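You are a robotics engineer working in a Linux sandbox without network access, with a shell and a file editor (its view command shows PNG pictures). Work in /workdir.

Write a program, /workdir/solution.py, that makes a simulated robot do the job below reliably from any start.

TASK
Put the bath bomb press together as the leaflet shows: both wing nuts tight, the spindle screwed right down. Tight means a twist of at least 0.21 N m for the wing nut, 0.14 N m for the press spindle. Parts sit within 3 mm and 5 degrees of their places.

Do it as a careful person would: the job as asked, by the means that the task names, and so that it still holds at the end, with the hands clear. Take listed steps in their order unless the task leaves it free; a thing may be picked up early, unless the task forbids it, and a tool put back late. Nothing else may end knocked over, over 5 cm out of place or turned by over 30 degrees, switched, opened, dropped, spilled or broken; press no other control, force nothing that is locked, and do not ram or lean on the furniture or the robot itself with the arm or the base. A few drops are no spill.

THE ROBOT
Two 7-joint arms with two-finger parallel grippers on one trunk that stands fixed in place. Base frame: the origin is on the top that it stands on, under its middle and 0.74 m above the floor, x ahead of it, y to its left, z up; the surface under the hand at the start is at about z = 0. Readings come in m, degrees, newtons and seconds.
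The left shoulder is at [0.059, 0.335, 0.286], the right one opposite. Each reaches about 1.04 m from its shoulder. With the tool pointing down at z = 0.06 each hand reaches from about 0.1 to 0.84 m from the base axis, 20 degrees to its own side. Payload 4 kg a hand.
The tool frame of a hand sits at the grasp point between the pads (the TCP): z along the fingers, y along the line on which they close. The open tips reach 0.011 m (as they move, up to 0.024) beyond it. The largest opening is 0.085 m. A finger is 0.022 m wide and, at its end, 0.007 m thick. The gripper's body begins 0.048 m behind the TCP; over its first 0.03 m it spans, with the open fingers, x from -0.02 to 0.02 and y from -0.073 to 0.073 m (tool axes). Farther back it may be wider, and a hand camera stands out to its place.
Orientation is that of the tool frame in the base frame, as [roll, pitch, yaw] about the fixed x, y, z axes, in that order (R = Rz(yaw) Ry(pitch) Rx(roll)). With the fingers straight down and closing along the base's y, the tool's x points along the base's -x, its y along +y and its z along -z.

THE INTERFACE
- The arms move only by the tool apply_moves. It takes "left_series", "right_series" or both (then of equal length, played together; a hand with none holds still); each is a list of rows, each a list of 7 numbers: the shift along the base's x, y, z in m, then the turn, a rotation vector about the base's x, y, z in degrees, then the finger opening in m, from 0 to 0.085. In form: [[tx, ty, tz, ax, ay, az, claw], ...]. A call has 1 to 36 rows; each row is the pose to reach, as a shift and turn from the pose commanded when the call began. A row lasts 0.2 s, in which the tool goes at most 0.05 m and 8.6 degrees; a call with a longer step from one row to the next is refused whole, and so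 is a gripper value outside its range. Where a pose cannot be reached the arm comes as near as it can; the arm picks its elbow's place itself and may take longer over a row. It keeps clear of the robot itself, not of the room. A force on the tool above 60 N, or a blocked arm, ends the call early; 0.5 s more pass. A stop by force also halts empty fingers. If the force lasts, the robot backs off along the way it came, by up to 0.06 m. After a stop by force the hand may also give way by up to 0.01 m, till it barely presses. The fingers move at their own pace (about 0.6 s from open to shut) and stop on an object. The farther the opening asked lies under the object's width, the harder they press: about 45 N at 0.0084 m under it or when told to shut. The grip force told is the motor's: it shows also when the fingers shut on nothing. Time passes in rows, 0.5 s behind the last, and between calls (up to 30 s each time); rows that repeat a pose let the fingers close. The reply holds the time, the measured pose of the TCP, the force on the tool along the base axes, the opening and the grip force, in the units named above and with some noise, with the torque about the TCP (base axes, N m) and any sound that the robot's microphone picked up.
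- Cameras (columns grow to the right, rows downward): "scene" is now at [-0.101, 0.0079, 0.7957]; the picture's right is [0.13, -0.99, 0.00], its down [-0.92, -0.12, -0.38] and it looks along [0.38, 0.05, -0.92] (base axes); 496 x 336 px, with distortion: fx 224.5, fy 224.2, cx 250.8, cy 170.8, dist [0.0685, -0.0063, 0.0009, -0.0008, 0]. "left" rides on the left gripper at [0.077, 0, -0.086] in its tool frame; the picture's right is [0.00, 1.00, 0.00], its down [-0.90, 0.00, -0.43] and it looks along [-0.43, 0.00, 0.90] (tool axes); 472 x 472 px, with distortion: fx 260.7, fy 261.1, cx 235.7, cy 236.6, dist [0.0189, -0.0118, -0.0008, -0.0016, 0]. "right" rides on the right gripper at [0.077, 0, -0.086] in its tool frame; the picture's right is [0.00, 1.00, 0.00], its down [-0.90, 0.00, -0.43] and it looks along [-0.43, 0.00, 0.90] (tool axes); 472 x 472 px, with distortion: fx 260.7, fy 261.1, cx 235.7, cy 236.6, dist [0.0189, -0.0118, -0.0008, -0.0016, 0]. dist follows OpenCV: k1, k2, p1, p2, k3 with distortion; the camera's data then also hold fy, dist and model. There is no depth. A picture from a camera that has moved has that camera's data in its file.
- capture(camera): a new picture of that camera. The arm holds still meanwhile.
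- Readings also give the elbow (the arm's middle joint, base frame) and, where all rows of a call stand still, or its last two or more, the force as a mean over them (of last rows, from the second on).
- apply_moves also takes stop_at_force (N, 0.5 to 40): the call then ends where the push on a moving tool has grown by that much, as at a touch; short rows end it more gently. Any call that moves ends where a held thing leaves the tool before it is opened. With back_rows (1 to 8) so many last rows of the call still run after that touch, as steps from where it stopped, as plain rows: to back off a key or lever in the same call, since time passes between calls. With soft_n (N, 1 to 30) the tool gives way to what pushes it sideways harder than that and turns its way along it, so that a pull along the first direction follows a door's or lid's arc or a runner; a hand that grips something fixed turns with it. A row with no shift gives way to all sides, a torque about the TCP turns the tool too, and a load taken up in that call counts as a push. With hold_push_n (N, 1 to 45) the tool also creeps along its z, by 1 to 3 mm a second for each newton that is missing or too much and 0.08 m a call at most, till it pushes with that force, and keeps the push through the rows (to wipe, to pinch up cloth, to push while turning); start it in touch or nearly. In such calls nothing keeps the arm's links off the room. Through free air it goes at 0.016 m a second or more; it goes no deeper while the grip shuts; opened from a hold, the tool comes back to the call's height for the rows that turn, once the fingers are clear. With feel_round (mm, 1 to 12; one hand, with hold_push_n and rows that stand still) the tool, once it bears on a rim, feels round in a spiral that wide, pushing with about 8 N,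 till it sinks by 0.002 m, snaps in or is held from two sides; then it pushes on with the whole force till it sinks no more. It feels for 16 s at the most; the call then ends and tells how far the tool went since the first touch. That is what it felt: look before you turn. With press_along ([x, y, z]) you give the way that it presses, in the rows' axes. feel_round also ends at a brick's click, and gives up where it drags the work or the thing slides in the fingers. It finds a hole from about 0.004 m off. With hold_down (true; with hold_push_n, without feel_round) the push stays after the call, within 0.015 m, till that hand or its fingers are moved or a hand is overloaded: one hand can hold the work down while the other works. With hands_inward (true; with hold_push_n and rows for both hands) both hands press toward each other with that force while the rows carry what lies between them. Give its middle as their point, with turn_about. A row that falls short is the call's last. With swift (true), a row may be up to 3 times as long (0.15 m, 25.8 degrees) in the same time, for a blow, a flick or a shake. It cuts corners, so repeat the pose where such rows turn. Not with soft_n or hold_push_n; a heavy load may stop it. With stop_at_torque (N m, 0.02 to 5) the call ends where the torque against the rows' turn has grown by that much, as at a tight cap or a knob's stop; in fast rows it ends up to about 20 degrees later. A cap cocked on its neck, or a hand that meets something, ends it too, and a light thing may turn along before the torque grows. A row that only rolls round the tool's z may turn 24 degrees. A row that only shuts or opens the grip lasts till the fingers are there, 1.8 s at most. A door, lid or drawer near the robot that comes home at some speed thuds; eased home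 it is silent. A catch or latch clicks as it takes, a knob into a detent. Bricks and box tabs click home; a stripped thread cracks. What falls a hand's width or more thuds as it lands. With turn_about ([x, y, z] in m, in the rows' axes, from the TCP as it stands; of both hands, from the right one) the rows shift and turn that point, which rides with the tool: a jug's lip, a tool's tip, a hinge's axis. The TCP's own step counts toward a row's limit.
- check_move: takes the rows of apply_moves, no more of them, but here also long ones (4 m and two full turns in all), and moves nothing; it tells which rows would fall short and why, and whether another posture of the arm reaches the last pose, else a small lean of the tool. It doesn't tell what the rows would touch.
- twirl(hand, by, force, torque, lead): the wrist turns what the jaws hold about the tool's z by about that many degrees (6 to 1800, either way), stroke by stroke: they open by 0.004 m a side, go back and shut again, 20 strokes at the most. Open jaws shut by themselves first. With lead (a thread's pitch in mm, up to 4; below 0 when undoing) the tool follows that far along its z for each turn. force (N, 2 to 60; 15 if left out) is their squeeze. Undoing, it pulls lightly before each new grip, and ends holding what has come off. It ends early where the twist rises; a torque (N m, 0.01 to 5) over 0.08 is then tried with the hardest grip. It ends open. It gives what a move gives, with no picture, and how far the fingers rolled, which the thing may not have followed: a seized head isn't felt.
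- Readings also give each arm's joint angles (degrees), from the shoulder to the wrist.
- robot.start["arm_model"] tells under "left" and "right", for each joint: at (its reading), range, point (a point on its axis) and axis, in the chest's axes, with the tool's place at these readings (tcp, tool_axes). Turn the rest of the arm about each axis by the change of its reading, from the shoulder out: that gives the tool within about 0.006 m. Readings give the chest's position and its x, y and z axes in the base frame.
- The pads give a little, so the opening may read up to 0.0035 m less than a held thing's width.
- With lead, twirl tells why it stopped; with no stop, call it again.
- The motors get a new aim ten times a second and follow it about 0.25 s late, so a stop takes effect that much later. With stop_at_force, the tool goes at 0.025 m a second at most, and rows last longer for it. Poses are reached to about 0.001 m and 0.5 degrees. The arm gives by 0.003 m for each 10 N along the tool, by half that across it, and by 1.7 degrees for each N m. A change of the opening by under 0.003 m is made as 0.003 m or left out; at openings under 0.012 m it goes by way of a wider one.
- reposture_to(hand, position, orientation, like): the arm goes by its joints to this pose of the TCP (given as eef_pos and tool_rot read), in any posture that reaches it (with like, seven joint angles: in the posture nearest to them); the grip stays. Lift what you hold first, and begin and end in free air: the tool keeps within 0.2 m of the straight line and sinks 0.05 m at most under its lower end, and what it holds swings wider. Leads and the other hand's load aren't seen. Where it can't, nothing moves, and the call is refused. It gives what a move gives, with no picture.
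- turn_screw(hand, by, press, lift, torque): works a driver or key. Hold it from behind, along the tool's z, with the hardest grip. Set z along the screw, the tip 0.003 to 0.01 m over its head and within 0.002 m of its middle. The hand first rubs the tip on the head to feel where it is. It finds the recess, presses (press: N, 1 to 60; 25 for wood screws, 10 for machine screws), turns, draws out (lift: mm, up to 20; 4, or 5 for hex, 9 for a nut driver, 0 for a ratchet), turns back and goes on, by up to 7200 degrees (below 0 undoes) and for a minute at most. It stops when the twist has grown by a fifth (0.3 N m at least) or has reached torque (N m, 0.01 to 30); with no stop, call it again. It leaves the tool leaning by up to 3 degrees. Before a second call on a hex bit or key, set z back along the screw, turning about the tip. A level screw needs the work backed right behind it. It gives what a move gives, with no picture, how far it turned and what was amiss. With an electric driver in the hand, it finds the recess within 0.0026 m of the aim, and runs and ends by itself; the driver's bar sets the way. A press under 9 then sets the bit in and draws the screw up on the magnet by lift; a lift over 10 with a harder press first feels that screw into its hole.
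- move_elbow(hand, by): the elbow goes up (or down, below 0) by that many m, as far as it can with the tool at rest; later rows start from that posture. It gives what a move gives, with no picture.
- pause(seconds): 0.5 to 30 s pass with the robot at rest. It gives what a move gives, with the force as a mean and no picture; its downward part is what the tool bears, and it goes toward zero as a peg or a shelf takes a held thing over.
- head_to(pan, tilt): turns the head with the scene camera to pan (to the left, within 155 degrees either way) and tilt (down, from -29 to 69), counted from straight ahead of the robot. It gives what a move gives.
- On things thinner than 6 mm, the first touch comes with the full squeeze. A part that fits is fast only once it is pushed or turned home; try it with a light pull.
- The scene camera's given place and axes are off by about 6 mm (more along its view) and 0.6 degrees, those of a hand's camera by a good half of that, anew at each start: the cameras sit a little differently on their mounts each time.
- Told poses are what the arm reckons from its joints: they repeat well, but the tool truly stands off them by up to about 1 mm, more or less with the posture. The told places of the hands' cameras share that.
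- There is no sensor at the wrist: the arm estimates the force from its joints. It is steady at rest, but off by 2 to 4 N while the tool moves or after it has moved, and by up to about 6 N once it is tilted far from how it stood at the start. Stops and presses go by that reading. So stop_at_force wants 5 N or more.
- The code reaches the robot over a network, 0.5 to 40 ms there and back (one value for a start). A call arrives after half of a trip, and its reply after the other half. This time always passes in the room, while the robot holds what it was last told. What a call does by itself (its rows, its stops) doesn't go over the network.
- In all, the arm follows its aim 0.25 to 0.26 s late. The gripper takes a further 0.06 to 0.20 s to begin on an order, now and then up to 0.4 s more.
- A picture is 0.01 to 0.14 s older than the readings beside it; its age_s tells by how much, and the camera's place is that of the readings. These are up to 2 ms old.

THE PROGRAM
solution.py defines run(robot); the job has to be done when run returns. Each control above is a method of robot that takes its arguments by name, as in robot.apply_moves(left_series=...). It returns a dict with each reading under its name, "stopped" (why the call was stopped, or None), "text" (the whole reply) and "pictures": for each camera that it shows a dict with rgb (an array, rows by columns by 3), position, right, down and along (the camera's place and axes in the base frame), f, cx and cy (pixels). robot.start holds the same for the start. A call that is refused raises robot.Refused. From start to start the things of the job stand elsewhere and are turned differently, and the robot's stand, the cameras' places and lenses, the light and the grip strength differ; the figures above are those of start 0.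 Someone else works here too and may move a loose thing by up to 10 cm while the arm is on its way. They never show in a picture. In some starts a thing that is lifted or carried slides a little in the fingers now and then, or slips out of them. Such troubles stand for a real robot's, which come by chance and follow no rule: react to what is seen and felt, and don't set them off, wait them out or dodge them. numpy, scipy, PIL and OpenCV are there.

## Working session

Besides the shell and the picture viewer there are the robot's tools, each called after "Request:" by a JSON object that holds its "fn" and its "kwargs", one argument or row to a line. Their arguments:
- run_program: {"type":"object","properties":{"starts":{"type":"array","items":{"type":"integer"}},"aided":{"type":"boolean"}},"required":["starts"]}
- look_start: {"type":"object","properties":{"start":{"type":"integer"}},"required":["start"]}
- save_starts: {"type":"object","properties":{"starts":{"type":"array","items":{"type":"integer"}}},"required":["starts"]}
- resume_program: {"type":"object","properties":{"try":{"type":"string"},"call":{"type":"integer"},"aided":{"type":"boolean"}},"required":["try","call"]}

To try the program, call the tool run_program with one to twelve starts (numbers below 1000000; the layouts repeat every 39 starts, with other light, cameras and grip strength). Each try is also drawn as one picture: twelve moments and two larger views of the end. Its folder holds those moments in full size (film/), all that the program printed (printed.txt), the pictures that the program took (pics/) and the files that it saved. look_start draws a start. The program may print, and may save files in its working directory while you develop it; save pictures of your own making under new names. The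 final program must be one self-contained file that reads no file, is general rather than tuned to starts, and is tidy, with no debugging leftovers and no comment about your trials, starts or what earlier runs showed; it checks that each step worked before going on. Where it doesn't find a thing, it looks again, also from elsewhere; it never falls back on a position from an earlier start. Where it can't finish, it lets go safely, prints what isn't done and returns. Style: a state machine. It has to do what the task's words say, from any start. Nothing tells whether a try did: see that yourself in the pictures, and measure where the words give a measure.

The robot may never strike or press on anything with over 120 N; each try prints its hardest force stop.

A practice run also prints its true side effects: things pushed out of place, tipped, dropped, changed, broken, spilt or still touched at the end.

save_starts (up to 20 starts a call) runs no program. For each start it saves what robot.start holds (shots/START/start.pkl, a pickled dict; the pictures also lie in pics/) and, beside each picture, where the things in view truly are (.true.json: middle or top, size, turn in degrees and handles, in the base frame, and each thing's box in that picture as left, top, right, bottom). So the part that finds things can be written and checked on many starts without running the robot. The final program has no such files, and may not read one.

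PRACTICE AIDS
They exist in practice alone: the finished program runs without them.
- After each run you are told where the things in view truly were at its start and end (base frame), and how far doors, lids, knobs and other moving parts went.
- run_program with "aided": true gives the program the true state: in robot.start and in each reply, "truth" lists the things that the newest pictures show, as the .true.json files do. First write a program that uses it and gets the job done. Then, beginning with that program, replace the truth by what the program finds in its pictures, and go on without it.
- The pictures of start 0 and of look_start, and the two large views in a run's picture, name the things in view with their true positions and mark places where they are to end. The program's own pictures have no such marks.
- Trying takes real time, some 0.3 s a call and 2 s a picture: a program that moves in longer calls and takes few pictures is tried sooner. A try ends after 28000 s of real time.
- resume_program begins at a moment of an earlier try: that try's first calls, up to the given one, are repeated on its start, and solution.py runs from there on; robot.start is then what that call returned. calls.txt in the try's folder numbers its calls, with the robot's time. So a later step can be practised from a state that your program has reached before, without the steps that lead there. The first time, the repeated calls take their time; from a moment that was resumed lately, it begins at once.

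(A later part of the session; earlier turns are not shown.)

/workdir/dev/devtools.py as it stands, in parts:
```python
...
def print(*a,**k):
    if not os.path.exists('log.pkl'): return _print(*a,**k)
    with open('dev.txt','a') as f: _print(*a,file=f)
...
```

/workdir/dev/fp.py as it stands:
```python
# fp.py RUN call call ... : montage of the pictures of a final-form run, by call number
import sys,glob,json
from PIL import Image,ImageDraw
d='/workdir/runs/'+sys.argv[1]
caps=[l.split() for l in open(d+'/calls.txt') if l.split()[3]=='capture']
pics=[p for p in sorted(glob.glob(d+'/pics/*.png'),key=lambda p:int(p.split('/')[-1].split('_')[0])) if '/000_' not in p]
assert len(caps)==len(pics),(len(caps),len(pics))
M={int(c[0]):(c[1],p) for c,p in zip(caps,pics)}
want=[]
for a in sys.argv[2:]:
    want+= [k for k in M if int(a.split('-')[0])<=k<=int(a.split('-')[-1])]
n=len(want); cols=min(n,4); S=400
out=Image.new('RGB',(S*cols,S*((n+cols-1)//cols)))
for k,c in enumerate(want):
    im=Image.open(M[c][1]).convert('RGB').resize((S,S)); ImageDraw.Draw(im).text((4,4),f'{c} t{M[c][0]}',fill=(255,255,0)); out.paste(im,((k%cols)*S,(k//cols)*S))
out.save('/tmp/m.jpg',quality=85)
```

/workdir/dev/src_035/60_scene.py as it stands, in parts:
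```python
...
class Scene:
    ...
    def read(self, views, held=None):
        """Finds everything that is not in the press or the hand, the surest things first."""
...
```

```bash
cd /workdir && sed -n 1904,2435p solution.py
```

```text
class Job:
    """Each state is a method that returns the next state."""

    def __init__(self, robot):
        self.rig, self.scene = Rig(robot), Scene()
        self.step = self.states = self.surveys = 0
        self.fumbles = self.misses = 0  # failed tries to take the part, and to set it down
        self.arm = self.part = self.plan = self.place = self.drag = None
        self.drawn = set()  # what has been drawn away from the robot; once is all that the job allows
        self.gripped = self.held = None  # the part's pose in the hand, at first and now
        self.base_lost = self.tightened = False
        self.merit, self.trouble = 0.0, "it took too many tries"

    def run(self):
        state = self.survey
        while state:
            self.states += 1
            if self.states > MOST_STATES and self.held is None:
                state = self.finish
            try:
                state = state()
            except (Setback, ValueError) as setback:  # a fit or plan that breaks down is a setback too
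                self.trouble = str(setback)
                state = self.recover if state != self.finish else None

    # -- moving and looking

    def obstacles(self, arm, without=None):
        return self.scene.solids(without) + self.rig.other(arm).solids

    def use(self, arm):
        """Makes an arm the working one and takes the other out of its way."""
        other = self.rig.other(arm)
        if apart(other.pose, other.home)[0] > 20:
            other.travel(other.home, self.obstacles(other))
        self.arm = arm

    def go(self, goal, then=()):
        load = None if self.held is None else carry(self.held, self.part.shape.skin)
        self.arm.travel(goal, self.obstacles(self.arm), then, load)

    def look(self, poses):
        views = []
        for p in poses:
            self.go(p)
            views.append(self.view())
        return views

    def inspect(self):
        """Two close views of the part."""
        return self.look(itertools.islice(lookouts(self.arm, self.part, self.obstacles(self.arm, self.part)), 2))

    def view(self):
        """A view from the working hand; what it holds is measured anew in it."""
        view = self.arm.view()
        if self.held is not None:
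            self.check_grip()
            self.measure_held(view)
            view.blinds += self.part.shape.at(self.arm.pose @ self.held)
        return view

    @property
    def holding(self):
        return self.held is not None and self.arm.width > self.arm.opening + min(2.5, self.plan.grasps.width / 3)

    def check_grip(self):
        if not self.holding:
            raise Setback(f"the {self.part.name} is not in the fingers")

    def likeliest(self, starts, views):
        """The best fit of the held part from starts that each come with a doubt."""
        fits = [(doubt, fit(self.part.shape, start, views, STEADY, (3, 2, 1.5, 1.5))) for doubt, start in starts]
        return max(fits, key=lambda pair: pair[1].support * math.sqrt(pair[1].count) / (1 + pair[0]))[1]

    def measure_held(self, view):
        """Finds the held part in the hand, also where it has slid or swung since it was gripped."""
        views = [view.moved(inverse(self.arm.pose))]
        down, pads = -self.arm.pose[2, :3] * [1, 0, 1], Z * (tip_reach(self.arm.width) - 8)
        starts, wary = [(0.0, self.held)], 3 if self.part.shape is SPRING else 1  # a coil fits at many a slant
        for slide, swing in SLIPS:
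            doubt = 0.07 + 0.1 * (slide < 0) + abs(slide) / 100 + wary * (0.15 * (swing != 0) + abs(swing) / 100)
            starts.append((doubt / (1 + self.misses), shifted(about(pads, Y * swing) @ self.gripped, down * slide)))
        found = self.likeliest(starts, views)
        if found.support < 0.42:
            slid = [(0.25, shifted(found.pose, X * aside)) for aside in range(-32, 33, 4)]
            found = self.likeliest([(0.0, found.pose), *slid], views)
        if found.support > 0.3 * (1 - (self.states / MOST_STATES) ** 2):
            self.held = found.pose
        elif self.plan.site.anchor is not self.scene.table:
            raise Setback(f"the {self.part.name} does not lie in the fingers as it should")

    def measure_base(self, views):
        scene = self.scene
        found = fit(BASE, scene.base.pose, views, (3, 3, 1.5, 0.15, 0.15, 1.5), (6, 4, 2.5, 1.5, 1.5),
                    scene.screens(scene.base))
        if found.support < 0.3:
            self.base_lost = True
            raise Setback("the base is not where it was")
        scene.put_base(found.pose)

    def measure_site(self, views, place):
        """Where the views put a place of the site, lined up with what guides the part there."""
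        scene, site = self.scene, self.plan.site
        if site.anchor is scene.bar_board:
            found = fit(BLOCK_FACE, site.anchor.pose, views, (1.5, 1.5, 0.7, 0.1, 0.1, 1), CLOSE[1:])
            site.anchor.pose = found.pose
        elif site.anchor is scene.base:
            self.measure_base(views)
        place = site.anchor.pose @ place
        if site.in_press and self.part.kind.guide:
            guide = scene.part(self.part.kind.guide)
            found = fit(guide.shape, guide.pose, views, (1, 1, 0.5, 0.3, 0.3, 0.3), (2.5, 1.5, 1.5),
                        scene.screens(guide))
            guide.pose = found.pose
            top = carry(guide.pose, Z * guide.shape.skin[:, 2].max())
            place[:2, 3] += (top - carry(place, Z * site.depth))[:2]
        return place

    # -- planning

    @property
    def seat(self):
        """Where the part of this step belongs."""
        name, x = STEPS[self.step]
        return self.scene.base.pose @ pose((x, 0, KINDS[name].seat))

    def on_thread(self, part):
        x, y, z = (inverse(self.seat) @ part.pose)[:3, 3]
        kind, in_line = part.kind, math.hypot(x, y) < 3 and tilt_of(part.pose) < 8
        return bool(kind.thread) and in_line and -5 < z < kind.thread.start - kind.seat + 1

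    def seated(self, part):
        x, y, z = part.middle - carry(self.seat, part.shape.middle)
        play = min(4.0, 2 + self.states / 20) if part.kind.guide and not part.kind.thread else 4.0
        return math.hypot(x, y) < play and abs(z) < (12 if part.kind.drop else 3) and tilt_of(part.pose) < 4

    def at_seat(self, p, reach=15.0):
        """Whether a pose lies over or under the place of this step's part."""
        return np.linalg.norm((p - self.seat)[:2, 3]) < reach

    def spots(self, near, arms):
        return [spot for arm in arms for spot in free_spots(self.scene, self.part, near, arm)]

    def berth(self, without=None):
        """The best place of the planned site for the part as it lies in the hand."""
        site = self.plan.site
        for _, index in berths(self.arm, self.held, self.plan.grasps.width, site, self.obstacles(self.arm, without)):
            return site.places[index]
        raise Setback(f"there is no way to set the {self.part.name} down")

    def plan_onward(self, part):
        """Plans to take a part to the press or, failing that, to right it if it lies; or None."""
        if is_lying_nut(part.name, part.pose):
            return None
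        arms, scene, solids, grasps = self.rig.arms, self.scene, self.scene.solids(self.part), list(true_grasps(part))
        if self.on_thread(part):
            return plan_grasp(arms, part, grasps, thread_site(part), solids)
        plan = plan_grasp(arms, part, grasps, press_site(scene, part.kind, STEPS[self.step][1]), solids)
        if plan or tilt_of(part.pose) < 20:
            return plan
        if part.name == "spindle" and tilt_of(part.pose) < 120 and scene.bar_board.pose is not None:
            return plan_grasp(arms, part, grasps, block_site(scene), solids)
        site = table_site(scene, part, part.pose, self.spots(part.middle, arms), righting=True)
        return site and plan_grasp(arms, part, grasps, site, solids)

    def plan_aside(self):
        """Plans to lay the part on the bare table; or None."""
        part = self.part
        site = table_site(self.scene, part, part.pose, self.spots(part.middle, self.rig.arms))
        if is_lying_nut(part.name, part.pose):
            grasps = hub_grasps(part)
        else:
            grasps = [*true_grasps(part), *(wing_grasps if part.name == "wing nut" else rough_grasps)(part)]
        return site and plan_grasp(self.rig.arms, part, grasps, site, self.scene.solids(part))

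    def with_way_onward(self, plan):
        """The plan, with a stop on the way put where the part can go onward from."""
        site, laid = plan.site, copy.copy(self.part)
        places = berths(plan.arm, plan.held, plan.grasps.width, site, self.scene.solids(self.part), 2.0)
        for _, index in itertools.islice(places, 0 if site.in_press else 60):
            laid.pose = laid.come_to_rest(site.anchor.pose @ site.places[index])
            if self.plan_onward(laid):
                return plan._replace(site=site._replace(costs=site.costs - 30 * (np.arange(len(site.places)) == index)))
        return plan

    # -- states

    def survey(self):
        """Looks over the table from above with both hands."""
        rig, views = self.rig, []
        skyline = [box((-1000, 2000), (-1500, 1500), (-100, 285)), *TRUNK]
        for arm in sorted(rig.arms, key=lambda arm: -arm.outward * arm.pose[1, 3]):
            arm.rise(330)
            if arm is not self.arm or self.held is None:
                arm.opening = FULL_OPENING
            arm.travel(arm.home, skyline + rig.other(arm).solids)
        stations = ROUNDS[self.surveys % len(ROUNDS)]
        self.surveys += 1
        for arm in rig.arms:
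            if arm.opening == FULL_OPENING:
                snaps = []
                for x, y, yaw in stations:
                    arm.travel(pose((x, 20 + arm.outward * y, 330), pointing_down(arm.outward * yaw)),
                               skyline + rig.other(arm).solids)
                    snaps.append(arm.snap())
                arm.travel(arm.home, skyline + rig.other(arm).solids)
                if arm.mount is None:
                    arm.calibrate(snaps)
                views += map(arm.view, snaps)
        self.scene.read(views, self.part if self.held is not None else None)
        self.base_lost = False
        return self.choose if self.held is None else self.carry

    def choose(self):
        """Picks the part for the leaflet's next step."""
        if self.step == len(STEPS):
            return self.finish
        name = STEPS[self.step][0]
        loose = [part for part in self.scene.parts if part.name == name and not part.in_press and part.pose is not None]
        if not loose or self.scene.base.pose is None:
            raise Setback(f"the {'base' if loose else name} is not in sight")
        self.part = min(loose, key=lambda part: (not self.at_seat(part.pose), tilt_of(part.pose)))
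        drag = self.step == 0 and "base" not in self.drawn and plan_base_drag(self.rig.arms, self.scene)
        self.drag = self.scene.base, drag
        return self.make_room if drag else self.locate

    def make_room(self):
        """Draws the base or a board a few cm away from the robot."""
        thing, (arm, start, end) = self.drag
        self.use(arm)
        arm.opening = DRAG_OPENING
        self.go(backed(start, 60), [start, end])
        if arm.feel(start, 5, 8) > 3:
            raise Setback(f"the hand met something on its way to the {thing.name}")
        self.drawn.add(thing.name)
        arm.set_opening(0)
        arm.feel(end, 4, 25)
        arm.set_opening(DRAG_OPENING)
        arm.move(backed(arm.pose, 60), 10)
        return self.survey

    def locate(self):
        """Looks at the part closely from several sides and plans how to take it."""
        part, before, views, found = self.part, self.part.middle, [], None
        plan = self.plan_onward(part)
        arms = sorted(self.rig.arms, key=lambda arm: (plan and arm is not plan.arm, abs(arm.home[1, 3] - before[1])))
        self.merit = 0.0
        for arm in arms * 2:
            if self.merit > 0.33 or len(views) > 3:
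                break
            self.use(arm)
            arm.opening = max(arm.opening, 60)
            views += self.inspect()
            if len(views) > 1:
                if self.at_seat(part.pose):
                    self.measure_base(views)
                self.merit, found = self.scene.find_near(part, views)
        if self.merit < 0.2 or (self.merit < SURE_SEAT and self.at_seat(found)):
            part.pose = None
            self.scene.blanks.append((part.name, before))
            return self.choose
        part.pose = found
        if np.linalg.norm(part.middle - before) > 25:
            return self.locate
        if self.seated(part) and (self.tightened or not part.kind.thread):
            return self.advance
        plan = self.plan_onward(part)
        if plan is None and self.on_thread(part):
            raise Setback(f"there is no way to turn the {part.name}")
        drag = not plan and "bar board" not in self.drawn and plan_board_drag(self.rig.arms, self.scene, part)
        if drag:
            self.drag = self.scene.bar_board, drag
            return self.make_room
        plan = plan or (self.fumbles < 2 and self.plan_aside())
        if not plan:
            return self.nudge
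        self.plan = plan if is_lying_nut(part.name, part.pose) else self.with_way_onward(plan)
        return self.approach

    def nudge(self):
        """Shoves a part away from what keeps the fingers from it."""
        part, self.fumbles = self.part, 0
        push = plan_push(self.rig.arms, part, self.scene.solids(part))
        if push is None:
            raise Setback(f"there is no way to take the {part.name}")
        arm, start, end = push
        self.use(arm)
        arm.opening = 0.0
        self.go(shifted(start, 45 * Z), [start, end])
        arm.set_opening(0)
        if arm.feel(start, 5, 7) > 3:
            raise Setback(f"the hand met something beside the {part.name}")
        arm.feel(end, 3, 10)
        part.pose = shifted(part.pose, (arm.pose - start)[:3, 3] * [0.85, 0.85, 0])
        arm.move(shifted(arm.pose, unit((start - end)[:3, 3]) * 3), 3)
        arm.move(shifted(arm.pose, 45 * Z), 10)
        return self.locate

    def approach(self):
        """Stands off the part with open fingers and takes a last look at it."""
        part, plan = self.part, self.plan
        self.use(plan.arm)
        plan.arm.opening = plan.opening
        self.go(backed(plan.tool, STANDOFF), [plan.tool])
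        views, screens = [self.view()], self.scene.screens(part)
        found = fit(part.shape, plan.grasps.pose, views, (2, 2, 0.2, 0.1, 0.1, 0.3), (3, 2, 1.5), screens)
        merit = found.support * part.shape.colour_match(found.pose, views, screens)
        if found.support < 0.45 and merit < 0.35 * self.merit:
            return self.locate
        shift = (found.pose - plan.grasps.pose)[:3, 3] * [1, 1, 0]
        part.pose = shifted(plan.grasps.pose, shift)
        self.plan = plan._replace(tool=shifted(plan.tool, shift), grasps=plan.grasps._replace(pose=part.pose))
        return self.grasp

    def grasp(self):
        part, plan, arm = self.part, self.plan, self.arm
        width = plan.grasps.width
        self.fumbles += 1
        arm.move(backed(plan.tool, 40), 12)
        if arm.feel(backed(plan.tool, 3), 5, 8) > 3:
            raise Setback(f"the hand met something on its way to the {part.name}")
        arm.feel(plan.tool, 3, 8)
        held = shifted(plan.held, ((inverse(arm.pose) @ part.pose) - plan.held)[:3, 3] * [1, 0, 1])
        arm.set_opening(width - 10)
        if not max(width - 6, width / 3) < arm.width < width + 3:
            self.trouble = f"the fingers did not get hold of the {part.name}"
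            arm.set_opening(plan.opening)
            arm.move(backed(arm.pose, 30), 8)
            return self.locate
        self.gripped, self.held, self.misses = held, held, 0
        if plan.site.anchor is part:
            self.place = part.pose @ self.berth(part)
            return self.screw
        lift = 60 if part.name in ("spring", "spindle") else 18  # off its peg or block, even if it slides meanwhile
        if self.at_seat(part.pose):
            lift = max(lift, part.kind.entry + 25 - part.pose[2, 3])
        part.pose = None
        arm.move(shifted(arm.pose, Z * lift), 6)
        self.check_grip()
        self.fumbles = 0
        return self.hand_over if is_lying_nut(part.name, plan.grasps.pose) else self.carry

    def hand_over(self):
        """Passes a nut that lay on its side to the other hand, which can stand it up."""
        giver, taker, part = self.arm, self.rig.other(self.arm), self.part
        self.view()
        hold = wing_hold(giver, self.held)
        site = table_site(self.scene, part, pose(MEETING), self.spots(np.array(MEETING), [taker]))
        if hold is None or site is None:
            return self.carry
        self.look([meeting(giver) @ inverse(self.held @ hold)])
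        nut = giver.pose @ self.held
        taker.opening = WING_OPENING
        taker.travel(backed(nut @ hold, 50), self.obstacles(taker), [nut @ hold])
        if taker.feel(nut @ hold, 4, 8) < 3:
            taker.set_opening(0)
        if not 1 < taker.width < WING_THICKNESS + 2:
            taker.set_opening(WING_OPENING)
            taker.move(backed(taker.pose, 50), 8)
            raise Setback(f"the other hand did not get hold of the {part.name}")
        self.arm = taker
        self.gripped = self.held = inverse(taker.pose) @ nut
        grasps = Grasps(0, WING_THICKNESS, 0, pose(), [hold])
        self.plan = self.with_way_onward(Plan(0, taker, grasps, hold, WING_OPENING, site))
        giver.set_opening(HUB + 10)
        giver.move(backed(giver.pose, 50), 8)
        return self.carry

    def carry(self):
        """Brings the part over its site and measures both."""
        arm, site, views = self.arm, self.plan.site, []
        self.use(arm)
        solids = self.obstacles(arm)
        place = self.berth()
        above = shifted(site.anchor.pose @ place, Z * (site.depth + 14))
        if site.anchor is not self.scene.table:
            views += self.look([vantage(arm, shifted(above @ inverse(self.held), 20 * Z), above[:3, 3] - 14 * Z,
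                                        arm.width, solids, carry(self.held, self.part.shape.skin))])
        self.go(above @ inverse(self.held), [shifted(above @ inverse(self.held), -Z * (site.depth + 14))])
        self.place = self.measure_site([*views, self.view()], place)
        return self.insert

    def insert(self):
        """Lowers the part into its place, feeling round for the way in where it sticks."""
        arm, kind, site, up = self.arm, self.part.kind, self.plan.site, self.plan.site.anchor.pose[:3, 2]
        seat = self.place @ inverse(self.held)
        hover = shifted(seat, up * (site.depth + 3))
        arm.move(hover, 8)
        if site.depth:
            arm.settle(hover)
        beyond = (0 if kind.drop else 2.5) if site.depth else 5
        near = 8 if site.anchor is self.scene.table else 3.2
        if kind.drop and site.in_press:  # well past the post's shoulder, a spring slides down by itself
            near = SHOULDER - 25 - kind.seat - kind.drop
        rows = line(arm.pose, shifted(seat, up * max(site.depth - 6, 0)), 1.5)
        for attempt in range(3):
            self.check_grip()
            arm.play(rows + line(rows[-1], shifted(seat, -up * beyond), 4.0), stop_at_force=11 if site.depth else 6)
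            short = (arm.pose - seat)[2, 3]
            self.check_grip()
            if short < max(near, site.screwed * attempt * site.depth / 5):
                return self.screw if site.screwed else self.centre if site.in_press and kind.guide else self.release
            if site.depth and attempt < 2:
                arm.play([arm.pose] * 2, hold_push_n=9, feel_round=3, press_along=(-up).tolist())
                if np.linalg.norm((arm.pose - seat)[:2, 3]) > (12 if kind.drop else 6):
                    break
            rows = [arm.pose]
        arm.move(shifted(arm.pose, up * (site.depth + 14 - (arm.pose - seat)[2, 3])), 6)
        raise Setback(f"the {self.part.name} did not go home")

    def centre(self):
        """The sleeve and the upper die have play on their guides: sets them right on the base's axis."""
        arm, middle = self.arm, self.part.shape.middle
        error = (carry(self.seat, middle) - carry(arm.pose @ self.held, middle)) * [1, 1, 0]
        if 0.8 < np.linalg.norm(error) < 5:
            low = shifted(arm.pose, error)
            arm.play([shifted(arm.pose, 5 * Z), shifted(low, 5 * Z)])
            arm.move(shifted(low, -Z), 3, stop_at_force=11)
        self.place = shifted(self.place, (arm.pose @ self.held - self.place)[:3, 3] * [1, 1, 0])
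        return self.release

    def screw(self):
        """Turns the part down its thread, stroke by stroke, until the twist says that it is tight."""
        arm, part, thread = self.arm, self.part, self.part.kind.thread
        axis, lead, width = self.seat[:3, 2], thread.pitch / 360, self.plan.grasps.width
        place, part.pose, self.held = self.place, self.place, None
        depth, turned, proof, narrowest = (place - self.seat)[2, 3], 0.0, 0.0, arm.width

        def moved(angle, sunk):
            return pose(-axis * min(sunk, depth + 0.5)) @ about(place[:3, 3], -axis * angle)

        def phase():
            return wrap(lean_and_yaw(place @ inverse(self.gripped))[1] - lean_and_yaw(arm.pose)[1] - 90) + 90

        for _ in range(round(depth / lead / STROKE) + 16):
            begun = phase()
            pace = 8.0 if depth - lead * (turned + STROKE) > 1 else 0.5 + thread.heave * 0.75
            angles = np.linspace(0, STROKE - begun, 2 + int((STROKE - begun) / pace))[1:]
            stopped = arm.play([moved(angle, lead * angle) @ arm.pose for angle in angles], stop_at_torque=0.3)
            if stopped:
                arm.play([arm.pose @ spun(Z * thread.heave * share) for share in (0.5, 1, 1, 1)])
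            elif phase() < STROKE - 15:
                break
            turned, pried, narrowest = turned + phase() - begun, arm.width - narrowest, min(narrowest, arm.width)
            part.pose = moved(phase(), lead * turned) @ place
            force, twist = arm.let_go(thread.opening)
            proof = max(0.0, proof + twist - thread.tight)
            if stopped and (proof > SURE_TWIST or (pried > 1.5 and twist > thread.tight / 2)):
                part.pose, self.tightened = shifted(part.pose, Z * (self.seat - part.pose)[2, 3]), True
                arm.move(backed(arm.pose, 35), 8)
                return self.verify
            if phase() > STROKE - 15:
                place = shifted(place, GIVE * force * [1, 1, 0])
                back = [arm.pose @ spun(-Z * angle) for angle in np.linspace(0, STROKE, 10)[1:]]
                regrip = moved(phase() - STROKE, lead * turned) @ place @ inverse(self.gripped)
                arm.play(back + line(back[-1], regrip, 5))
            arm.set_opening(width - 10)
            if abs(arm.width - width) > 8:
                break
        self.trouble = f"the {part.name} does not get tight"
        arm.set_opening(thread.opening)
        arm.move(backed(arm.pose, 35), 8)
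        return self.locate

    def release(self):
        arm, part, site = self.arm, self.part, self.plan.site
        part.pose = part.come_to_rest(self.place @ pose(-Z * part.kind.drop * site.in_press))
        arm.set_opening(self.plan.grasps.width + 10)
        self.held = None
        arm.move(backed(arm.pose, 35), 8)
        return self.verify if site.in_press else self.survey if self.misses > 2 else self.locate

    def verify(self):
        """Sees that the part sits in its place."""
        part, scene, views = self.part, self.scene, self.inspect()
        on_base = inverse(scene.base.pose) @ part.pose
        self.measure_base(views)
        part.pose, part.in_press = scene.base.pose @ on_base, True
        guesses = [part.pose]
        if part.kind.thread:
            guesses += [part.pose @ spun(Z * slip) for slip in range(15, part.kind.period, 15)]
        elif part.kind.drop:
            guesses += [shifted(part.pose, beside) for beside in circle(17, 0, 12)]
        merit, part.pose = scene.best(part, guesses, views, IN_PRESS, CLOSE[1:])
        if merit > SURE_SEAT and self.seated(part):
            return self.advance
        part.in_press, self.trouble = False, f"the {part.name} does not sit in its place"
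        return self.locate

    def advance(self):
        self.part.in_press, self.tightened = True, False
        self.step, self.states, self.fumbles = self.step + 1, 0, 0
        return self.choose

    def recover(self):
        """Gets clear after a setback: has another go with what is in the hand, or looks over the table again."""
        arm, part = self.arm, self.part
        if self.holding:
            self.misses += 1
            site = table_site(self.scene, part, self.plan.grasps.pose, self.spots(arm.pose[:3, 3], [arm]))
            if self.misses > 5 or (self.misses > 2 and site is None):
                return self.lower
            if self.misses > 2:
                self.plan = self.plan._replace(site=site)
            return self.survey if self.base_lost else self.carry
        if self.held is not None:
            lost, self.held = arm.pose @ self.held, None
            arm.set_opening(self.plan.grasps.width + 10)
            if self.plan.site.in_press and not part.kind.thread and self.at_seat(lost, 4):
                part.pose = shifted(lost, (self.seat - lost)[:3, 3])
                return self.verify
        if arm is not None:
            arm.move(backed(arm.pose, 30), 8)
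        return self.survey

    def lower(self):
        """As a last resort, sets the part down on whatever is under it."""
        arm, self.held = self.arm, None
        arm.feel(shifted(arm.pose, -Z * arm.pose[2, 3]), 5, 7)
        arm.set_opening(self.plan.grasps.width + 10)
        return self.recover

    def finish(self):
        if self.step < len(STEPS):
            print(f"Not done ({self.trouble}):", ", ".join(name for name, _ in STEPS[self.step:]))
        for arm in self.rig.arms:
            if apart(arm.pose, arm.home)[0] > 20:
                arm.travel(arm.home, self.obstacles(arm))


def run(robot):
    Job(robot).run()
```

```bash
cd /workdir && grep capture runs/035_start131/calls.txt | awk '{printf "%s:%d ", $1, $2}'; echo; python3 dev/fp.py 035_start131 736-739 && cp /tmp/m.jpg /tmp/m131.jpg
```

```text
14:26 17:28 20:30 23:33 28:41 31:43 34:45 37:48 42:90 45:94 48:95 56:107 60:113 70:124 74:130 79:140 82:143 85:147 93:159 96:162 107:174 110:178 113:183 116:186 119:187 127:199 131:204 142:236 145:239 148:244 151:248 154:254 162:266 165:269 178:284 181:287 184:291 187:293 190:296 198:308 201:312 210:328 213:331 216:336 219:339 222:341 230:353 233:357 245:375 248:378 252:384 256:389 259:395 267:406 270:409 277:419 280:422 283:425 287:429 290:433 298:443 301:447 312:458 315:461 320:470 323:473 328:484 334:490 338:503 350:526 357:534 360:538 363:540 372:555 376:560 442:733 445:736 448:739 451:742 454:745 460:751 464:763 475:781 484:797 487:800 490:802 498:815 502:819 578:1004 581:1007 584:1011 587:1014 590:1024 598:1033 605:1041 608:1044 612:1057 621:1074 624:1078 637:1099 640:1103 645:1111 653:1125 657:1131 736:1333 739:1336 
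```

```bash
cd /workdir && python3 dev/fp.py 035_start131 70 74 127 131 230 233 267 270 372 376 736 739 && cp /tmp/m.jpg /tmp/m131.jpg; for s in 128 129 130 131 132 133 134 135 136 137 138 139; do python3 - <<E
import json,glob
d='/workdir/runs/035_start$s'
caps=[l.split() for l in open(d+'/calls.txt') if l.split()[3]=='capture']
pics=[p for p in sorted(glob.glob(d+'/pics/*.png'),key=lambda p:int(p.split('/')[-1].split('_')[0])) if '/000_' not in p]
hi=[]
for c,p in zip(caps,pics):
    j=json.load(open(p[:-4]+'.json'))
    z=j['position'][2]
    if abs(z-0.416)<0.004: hi.append(int(c[0]))
groups=[]
for c in hi:
    if groups and c-groups[-1][-1]<16: groups[-1].append(c)
    else: groups.append([c])
print($s,len(caps),[(g[0],g[-1],len(g)) for g in groups])
E
done
```

```text
128 114 [(9, 33, 8), (161, 190, 10)]
129 123 [(9, 32, 8), (539, 568, 10)]
130 106 [(9, 33, 8)]
131 106 [(14, 37, 8)]
132 100 [(9, 32, 8)]
133 106 [(9, 32, 8), (271, 300, 10)]
134 110 [(9, 32, 8)]
135 107 [(9, 34, 8)]
136 118 [(9, 32, 8), (264, 293, 10)]
137 106 [(9, 34, 8)]
138 115 [(9, 34, 8), (228, 257, 10)]
139 106 [(9, 32, 8)]
```

View /tmp/m131.jpg

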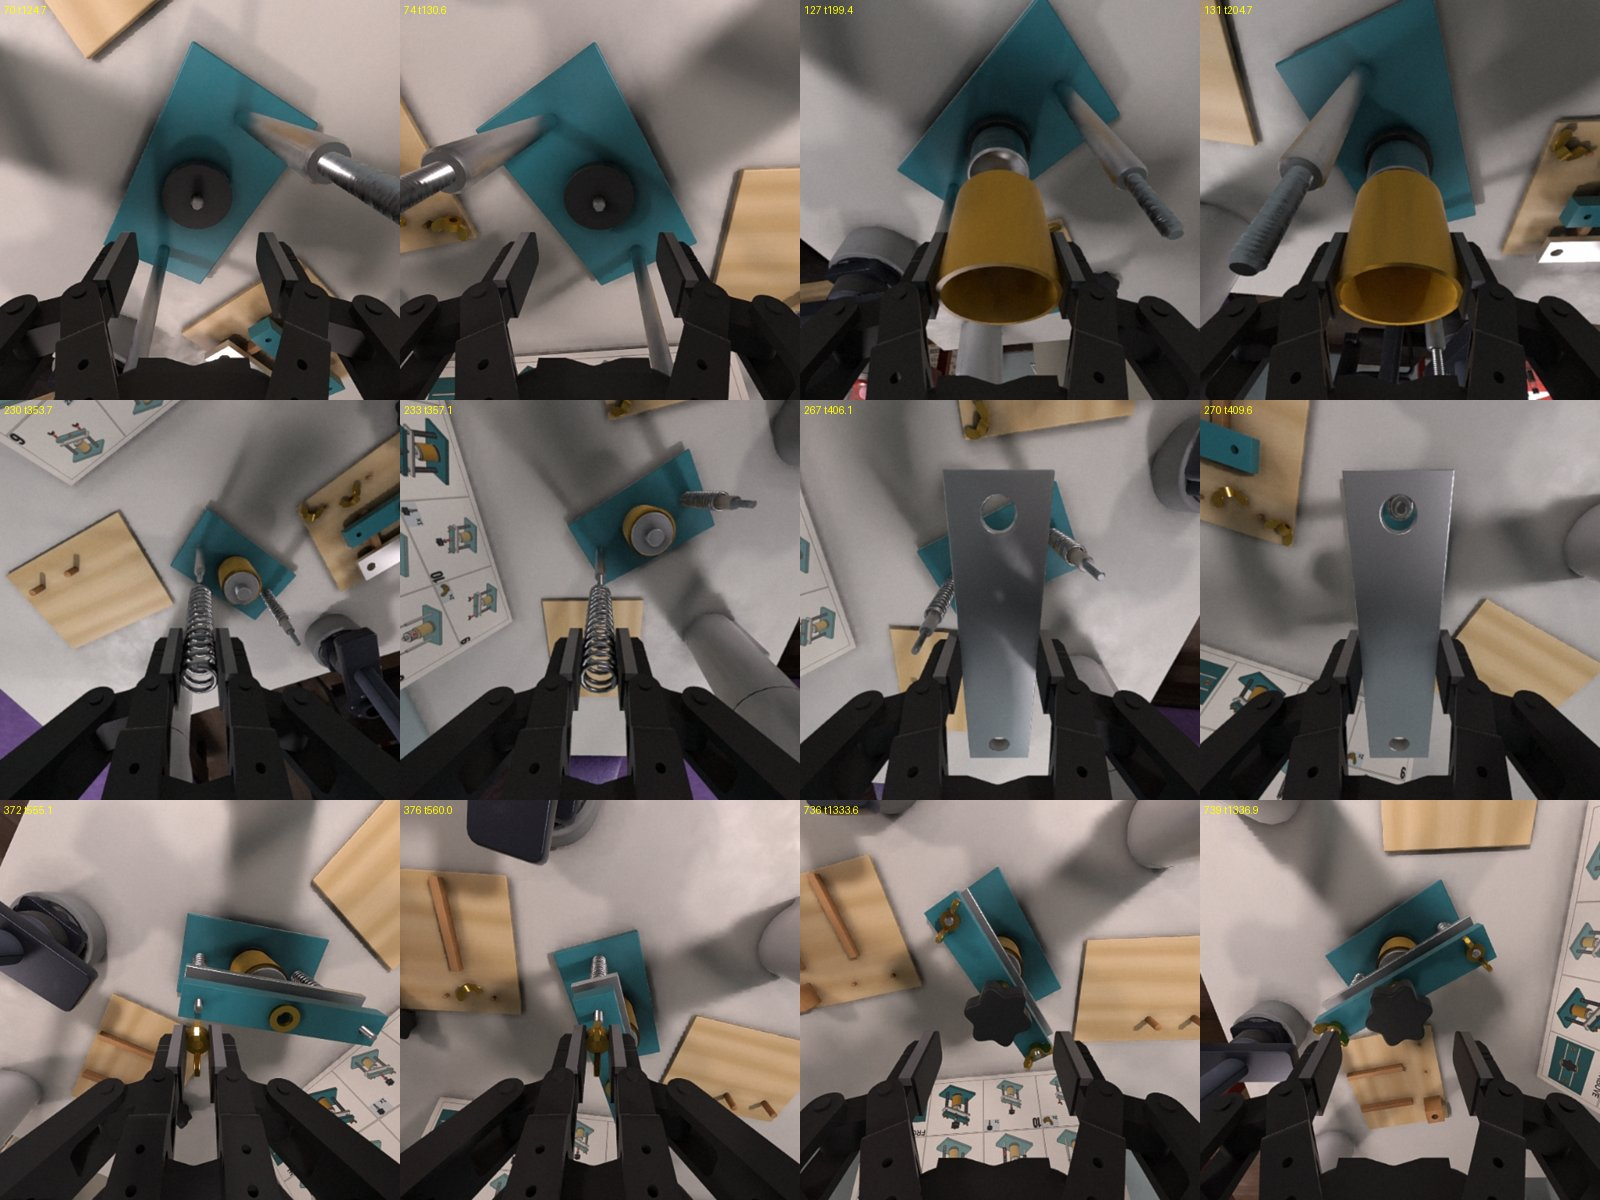

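```bash
cd /workdir && python3 - <<'E'
import glob
from PIL import Image,ImageDraw
def M(run):
    d='/workdir/runs/'+run
    caps=[l.split() for l in open(d+'/calls.txt') if l.split()[3]=='capture']
    pics=[p for p in sorted(glob.glob(d+'/pics/*.png'),key=lambda p:int(p.split('/')[-1].split('_')[0])) if '/000_' not in p]
    return [(int(c[0]),c[1],p) for c,p in zip(caps,pics)]
S=320
rows=[(128,161,190),(129,539,568),(133,271,300),(136,264,293),(138,228,257)]
out=Image.new('RGB',(S*5,S*5))
for r,(s,a,b) in enumerate(rows):
    m=M(f'035_start{s}')
    pre=[x for x in m if x[0]<a][-3:]
    post=[x for x in m if x[0]>=b][:2]
    for k,x in enumerate(pre+post):
        im=Image.open(x[2]).convert('RGB').resize((S,S)); ImageDraw.Draw(im).text((4,4),f'{s} c{x[0]} t{x[1]}',fill=(255,255,0)); out.paste(im,(k*S,r*S))
    L=open(f'/workdir/runs/035_start{s}/calls.txt').read().split('\n')
    print(s,' '.join(l.split()[0]+':'+l.split()[3][:5]+'@'+l.split()[1] for l in L[pre[-1][0]-1:a]))
out.save('/tmp/m5.jpg',quality=85)
E
```

```text
128 151:captu@227.8 152:apply@242.8 153:apply@244.3 154:check@244.3 155:apply@245.5 156:apply@247.6 157:check@247.7 158:apply@249.5 159:check@249.6 160:apply@251.7 161:captu@251.7
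129 521:captu@883.3 522:apply@885.4 523:apply@886.6 524:apply@887.9 525:apply@889.1 526:apply@889.8 527:apply@891.2 528:apply@892.2 529:apply@893.6 530:apply@895.1 531:apply@895.8 532:check@895.8 533:apply@897.0 534:apply@899.5 535:check@899.6 536:apply@904.1 537:check@904.1 538:apply@906.2 539:captu@906.2
133 253:captu@356.0 254:check@356.9 255:apply@359.8 256:check@360.1 257:apply@366.0 258:apply@369.6 259:apply@370.7 260:apply@372.6 261:apply@374.0 262:apply@376.0 263:apply@376.7 264:check@376.7 265:apply@377.9 266:apply@380.0 267:check@380.2 268:apply@385.8 269:check@385.8 270:apply@387.9 271:captu@387.9
136 246:captu@373.2 247:check@374.4 248:apply@377.3 249:check@377.7 250:apply@383.6 251:apply@386.6 252:apply@387.7 253:apply@390.0 254:apply@391.4 255:apply@393.3 256:apply@394.0 257:check@394.1 258:apply@395.3 259:apply@397.4 260:check@397.6 261:apply@403.4 262:check@403.5 263:apply@405.7 264:captu@405.8
138 218:captu@324.6 219:apply@332.7 220:apply@333.4 221:check@333.4 222:apply@334.1 223:apply@336.1 224:check@336.2 225:apply@341.5 226:check@341.5 227:apply@343.6 228:captu@343.6
```

View /tmp/m5.jpg

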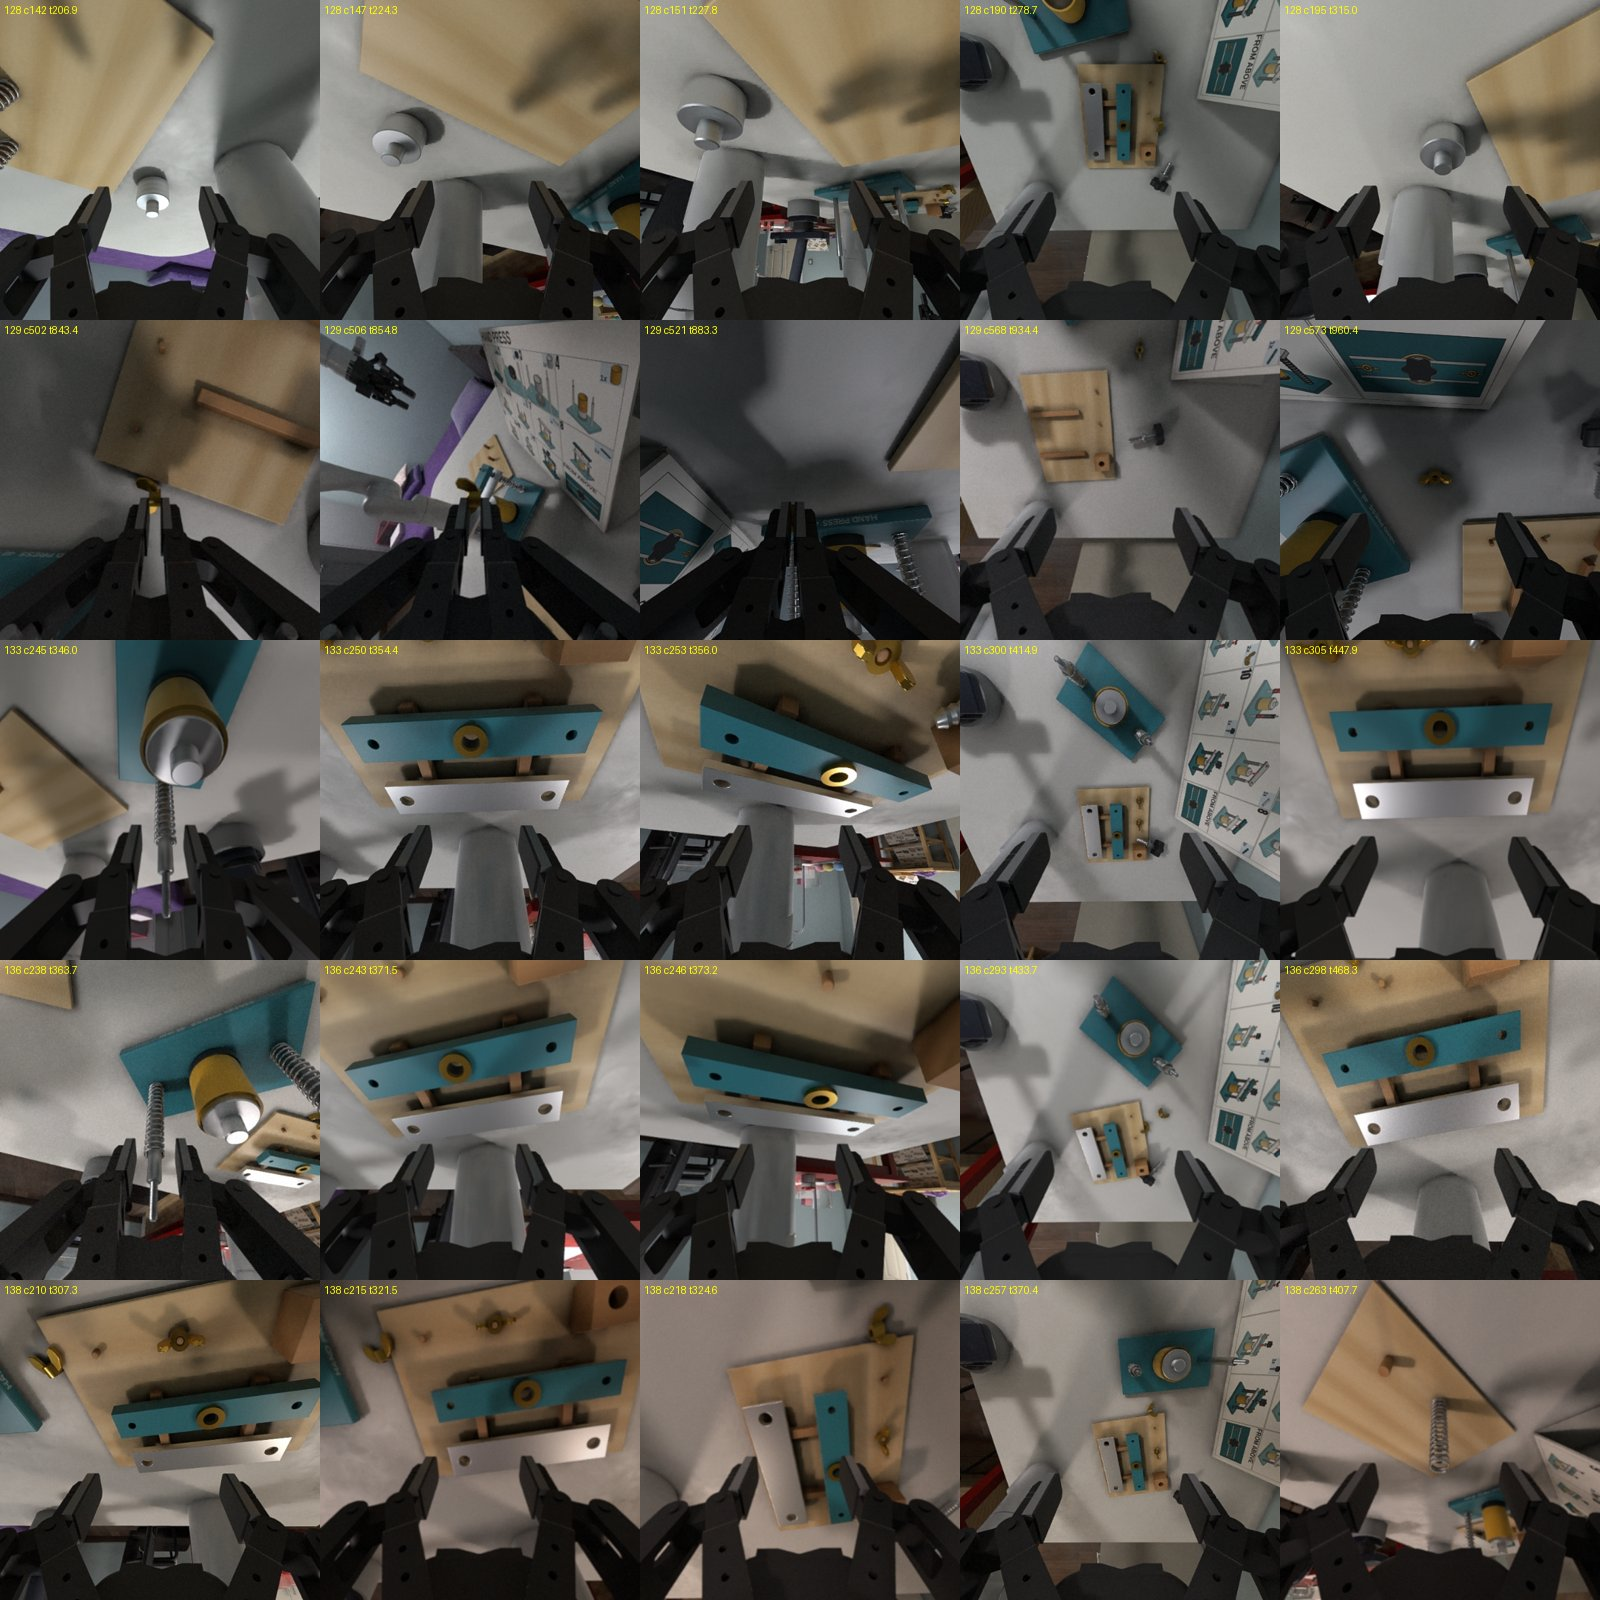

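```bash
cd /workdir && python3 - <<'E'
import glob,json
from PIL import Image,ImageDraw
d='/workdir/runs/035_start129'
caps=[l.split() for l in open(d+'/calls.txt') if l.split()[3]=='capture']
pics=[p for p in sorted(glob.glob(d+'/pics/*.png'),key=lambda p:int(p.split('/')[-1].split('_')[0])) if '/000_' not in p]
m=[(int(c[0]),c[1],p) for c,p in zip(caps,pics) if 490<=int(c[0])<=521 or 573<=int(c[0])<=580]
S=472
out=Image.new('RGB',(S*4,S*((len(m)+3)//4)))
for k,x in enumerate(m):
    im=Image.open(x[2]).convert('RGB').point(lambda v:min(255,int(v*1.6))); ImageDraw.Draw(im).text((4,4),f'c{x[0]} t{x[1]} {x[2].split("_")[-1]}',fill=(255,255,0)); out.paste(im,((k%4)*S,(k//4)*S))
    j=json.load(open(x[2][:-4]+'.json')); print(x[0],x[2].split('/')[-1],[round(v,3) for v in j['position']])
out.save('/tmp/m6.jpg',quality=85)
E
sed -n 1019,1058p solution.py; sed -n 1224,1245p solution.py
```

```text
491 538_left.png [0.203, 0.1, 0.178]
496 543_right.png [0.2, 0.029, 0.209]
502 549_right.png [0.209, 0.008, 0.157]
506 553_right.png [0.435, -0.105, 0.373]
521 569_left.png [0.322, -0.071, 0.071]
573 623_left.png [0.399, 0.059, 0.181]
577 627_left.png [0.322, 0.136, 0.181]
580 630_left.png [0.321, 0.136, 0.188]
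    def play(self, poses, **options):
        """Goes through the poses, one a row; tells why it stopped, if it did."""
        aim = self.pose
        while poses:
            rows = rows_of(poses[:36], aim, self.opening)
            stopped = self.rig.call("apply_moves", **{self.side + "_series": rows}, **options)
            if stopped:
                return stopped
            aim, poses = poses[:36][-1], poses[36:]
        return None

    def move(self, goal, step=20.0, **options):
        return self.play(line(self.pose, goal, step), **options)

    def feel(self, goal, step, force):
        """Goes toward the goal until something stands firmly in the way; tells how far it is short."""
        for _ in range(4):
            start = self.pose
            stopped = self.play(line(start, goal, step), stop_at_force=force)
            if not stopped or apart(self.pose, goal)[0] < 3 or apart(self.pose, start)[0] < 2:
                break
        return apart(self.pose, goal)[0]

    def settle(self, goal):
        """Takes up the error that a move leaves; the joints move in small jerks, so it may take a few goes."""
        for _ in range(4):
            error = (self.pose - goal)[:3, 3]
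            if np.linalg.norm(error * [1, 1, 0.3]) < 0.4 and apart(self.pose, goal)[1] < 0.5:
                return
            self.play(line(self.pose, goal, 8.0))

    def set_opening(self, opening):
        self.opening = float(np.clip(opening, 0, FULL_OPENING))
        self.play([self.pose])

    def let_go(self, opening):
        """Opens the fingers; gives the force and the twist about the vertical that they bore."""
        force, torque = self.reading("force"), self.reading("ft_torque")
        self.set_opening(opening)
        return force - self.reading("force"), float((torque - self.reading("ft_torque"))[2])
    def call(self, name, **arguments):
        try:
            self.readings = getattr(self.robot, name)(**arguments)
        except self.robot.Refused as refusal:
            raise Setback(f"{name} was refused: {refusal}") from refusal
        return self.readings["stopped"]


# ---------------------------------------------------------------- what stands where

TABLE = box((-1000, 2000), (-1500, 1500), (-100, 0))
TRUNK = [cylinder(48, 0, 110), cylinder(35, 110, 900), cylinder(52, 0, 340, 59, 335), cylinder(52, 0, 340, 59, -335)]
WORKSPACE = ((60, -600), (680, 700))

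# How far a fit may stray from its start: three shifts, three turns.
FLAT = (6, 6, 0.05, 0.05, 0.05, 4)
LOOSE = (5, 5, 4, 8, 8, 10)
RESTING = (5, 5, 0.5, 0.5, 0.5, 10)

# How many pixels a fit looks round, pass by pass, in far and in close views.
FAR = (4, 3, 2, 1.5)
CLOSE = (8, 5, 3.5, 2.5, 1.5, 1.5)
```

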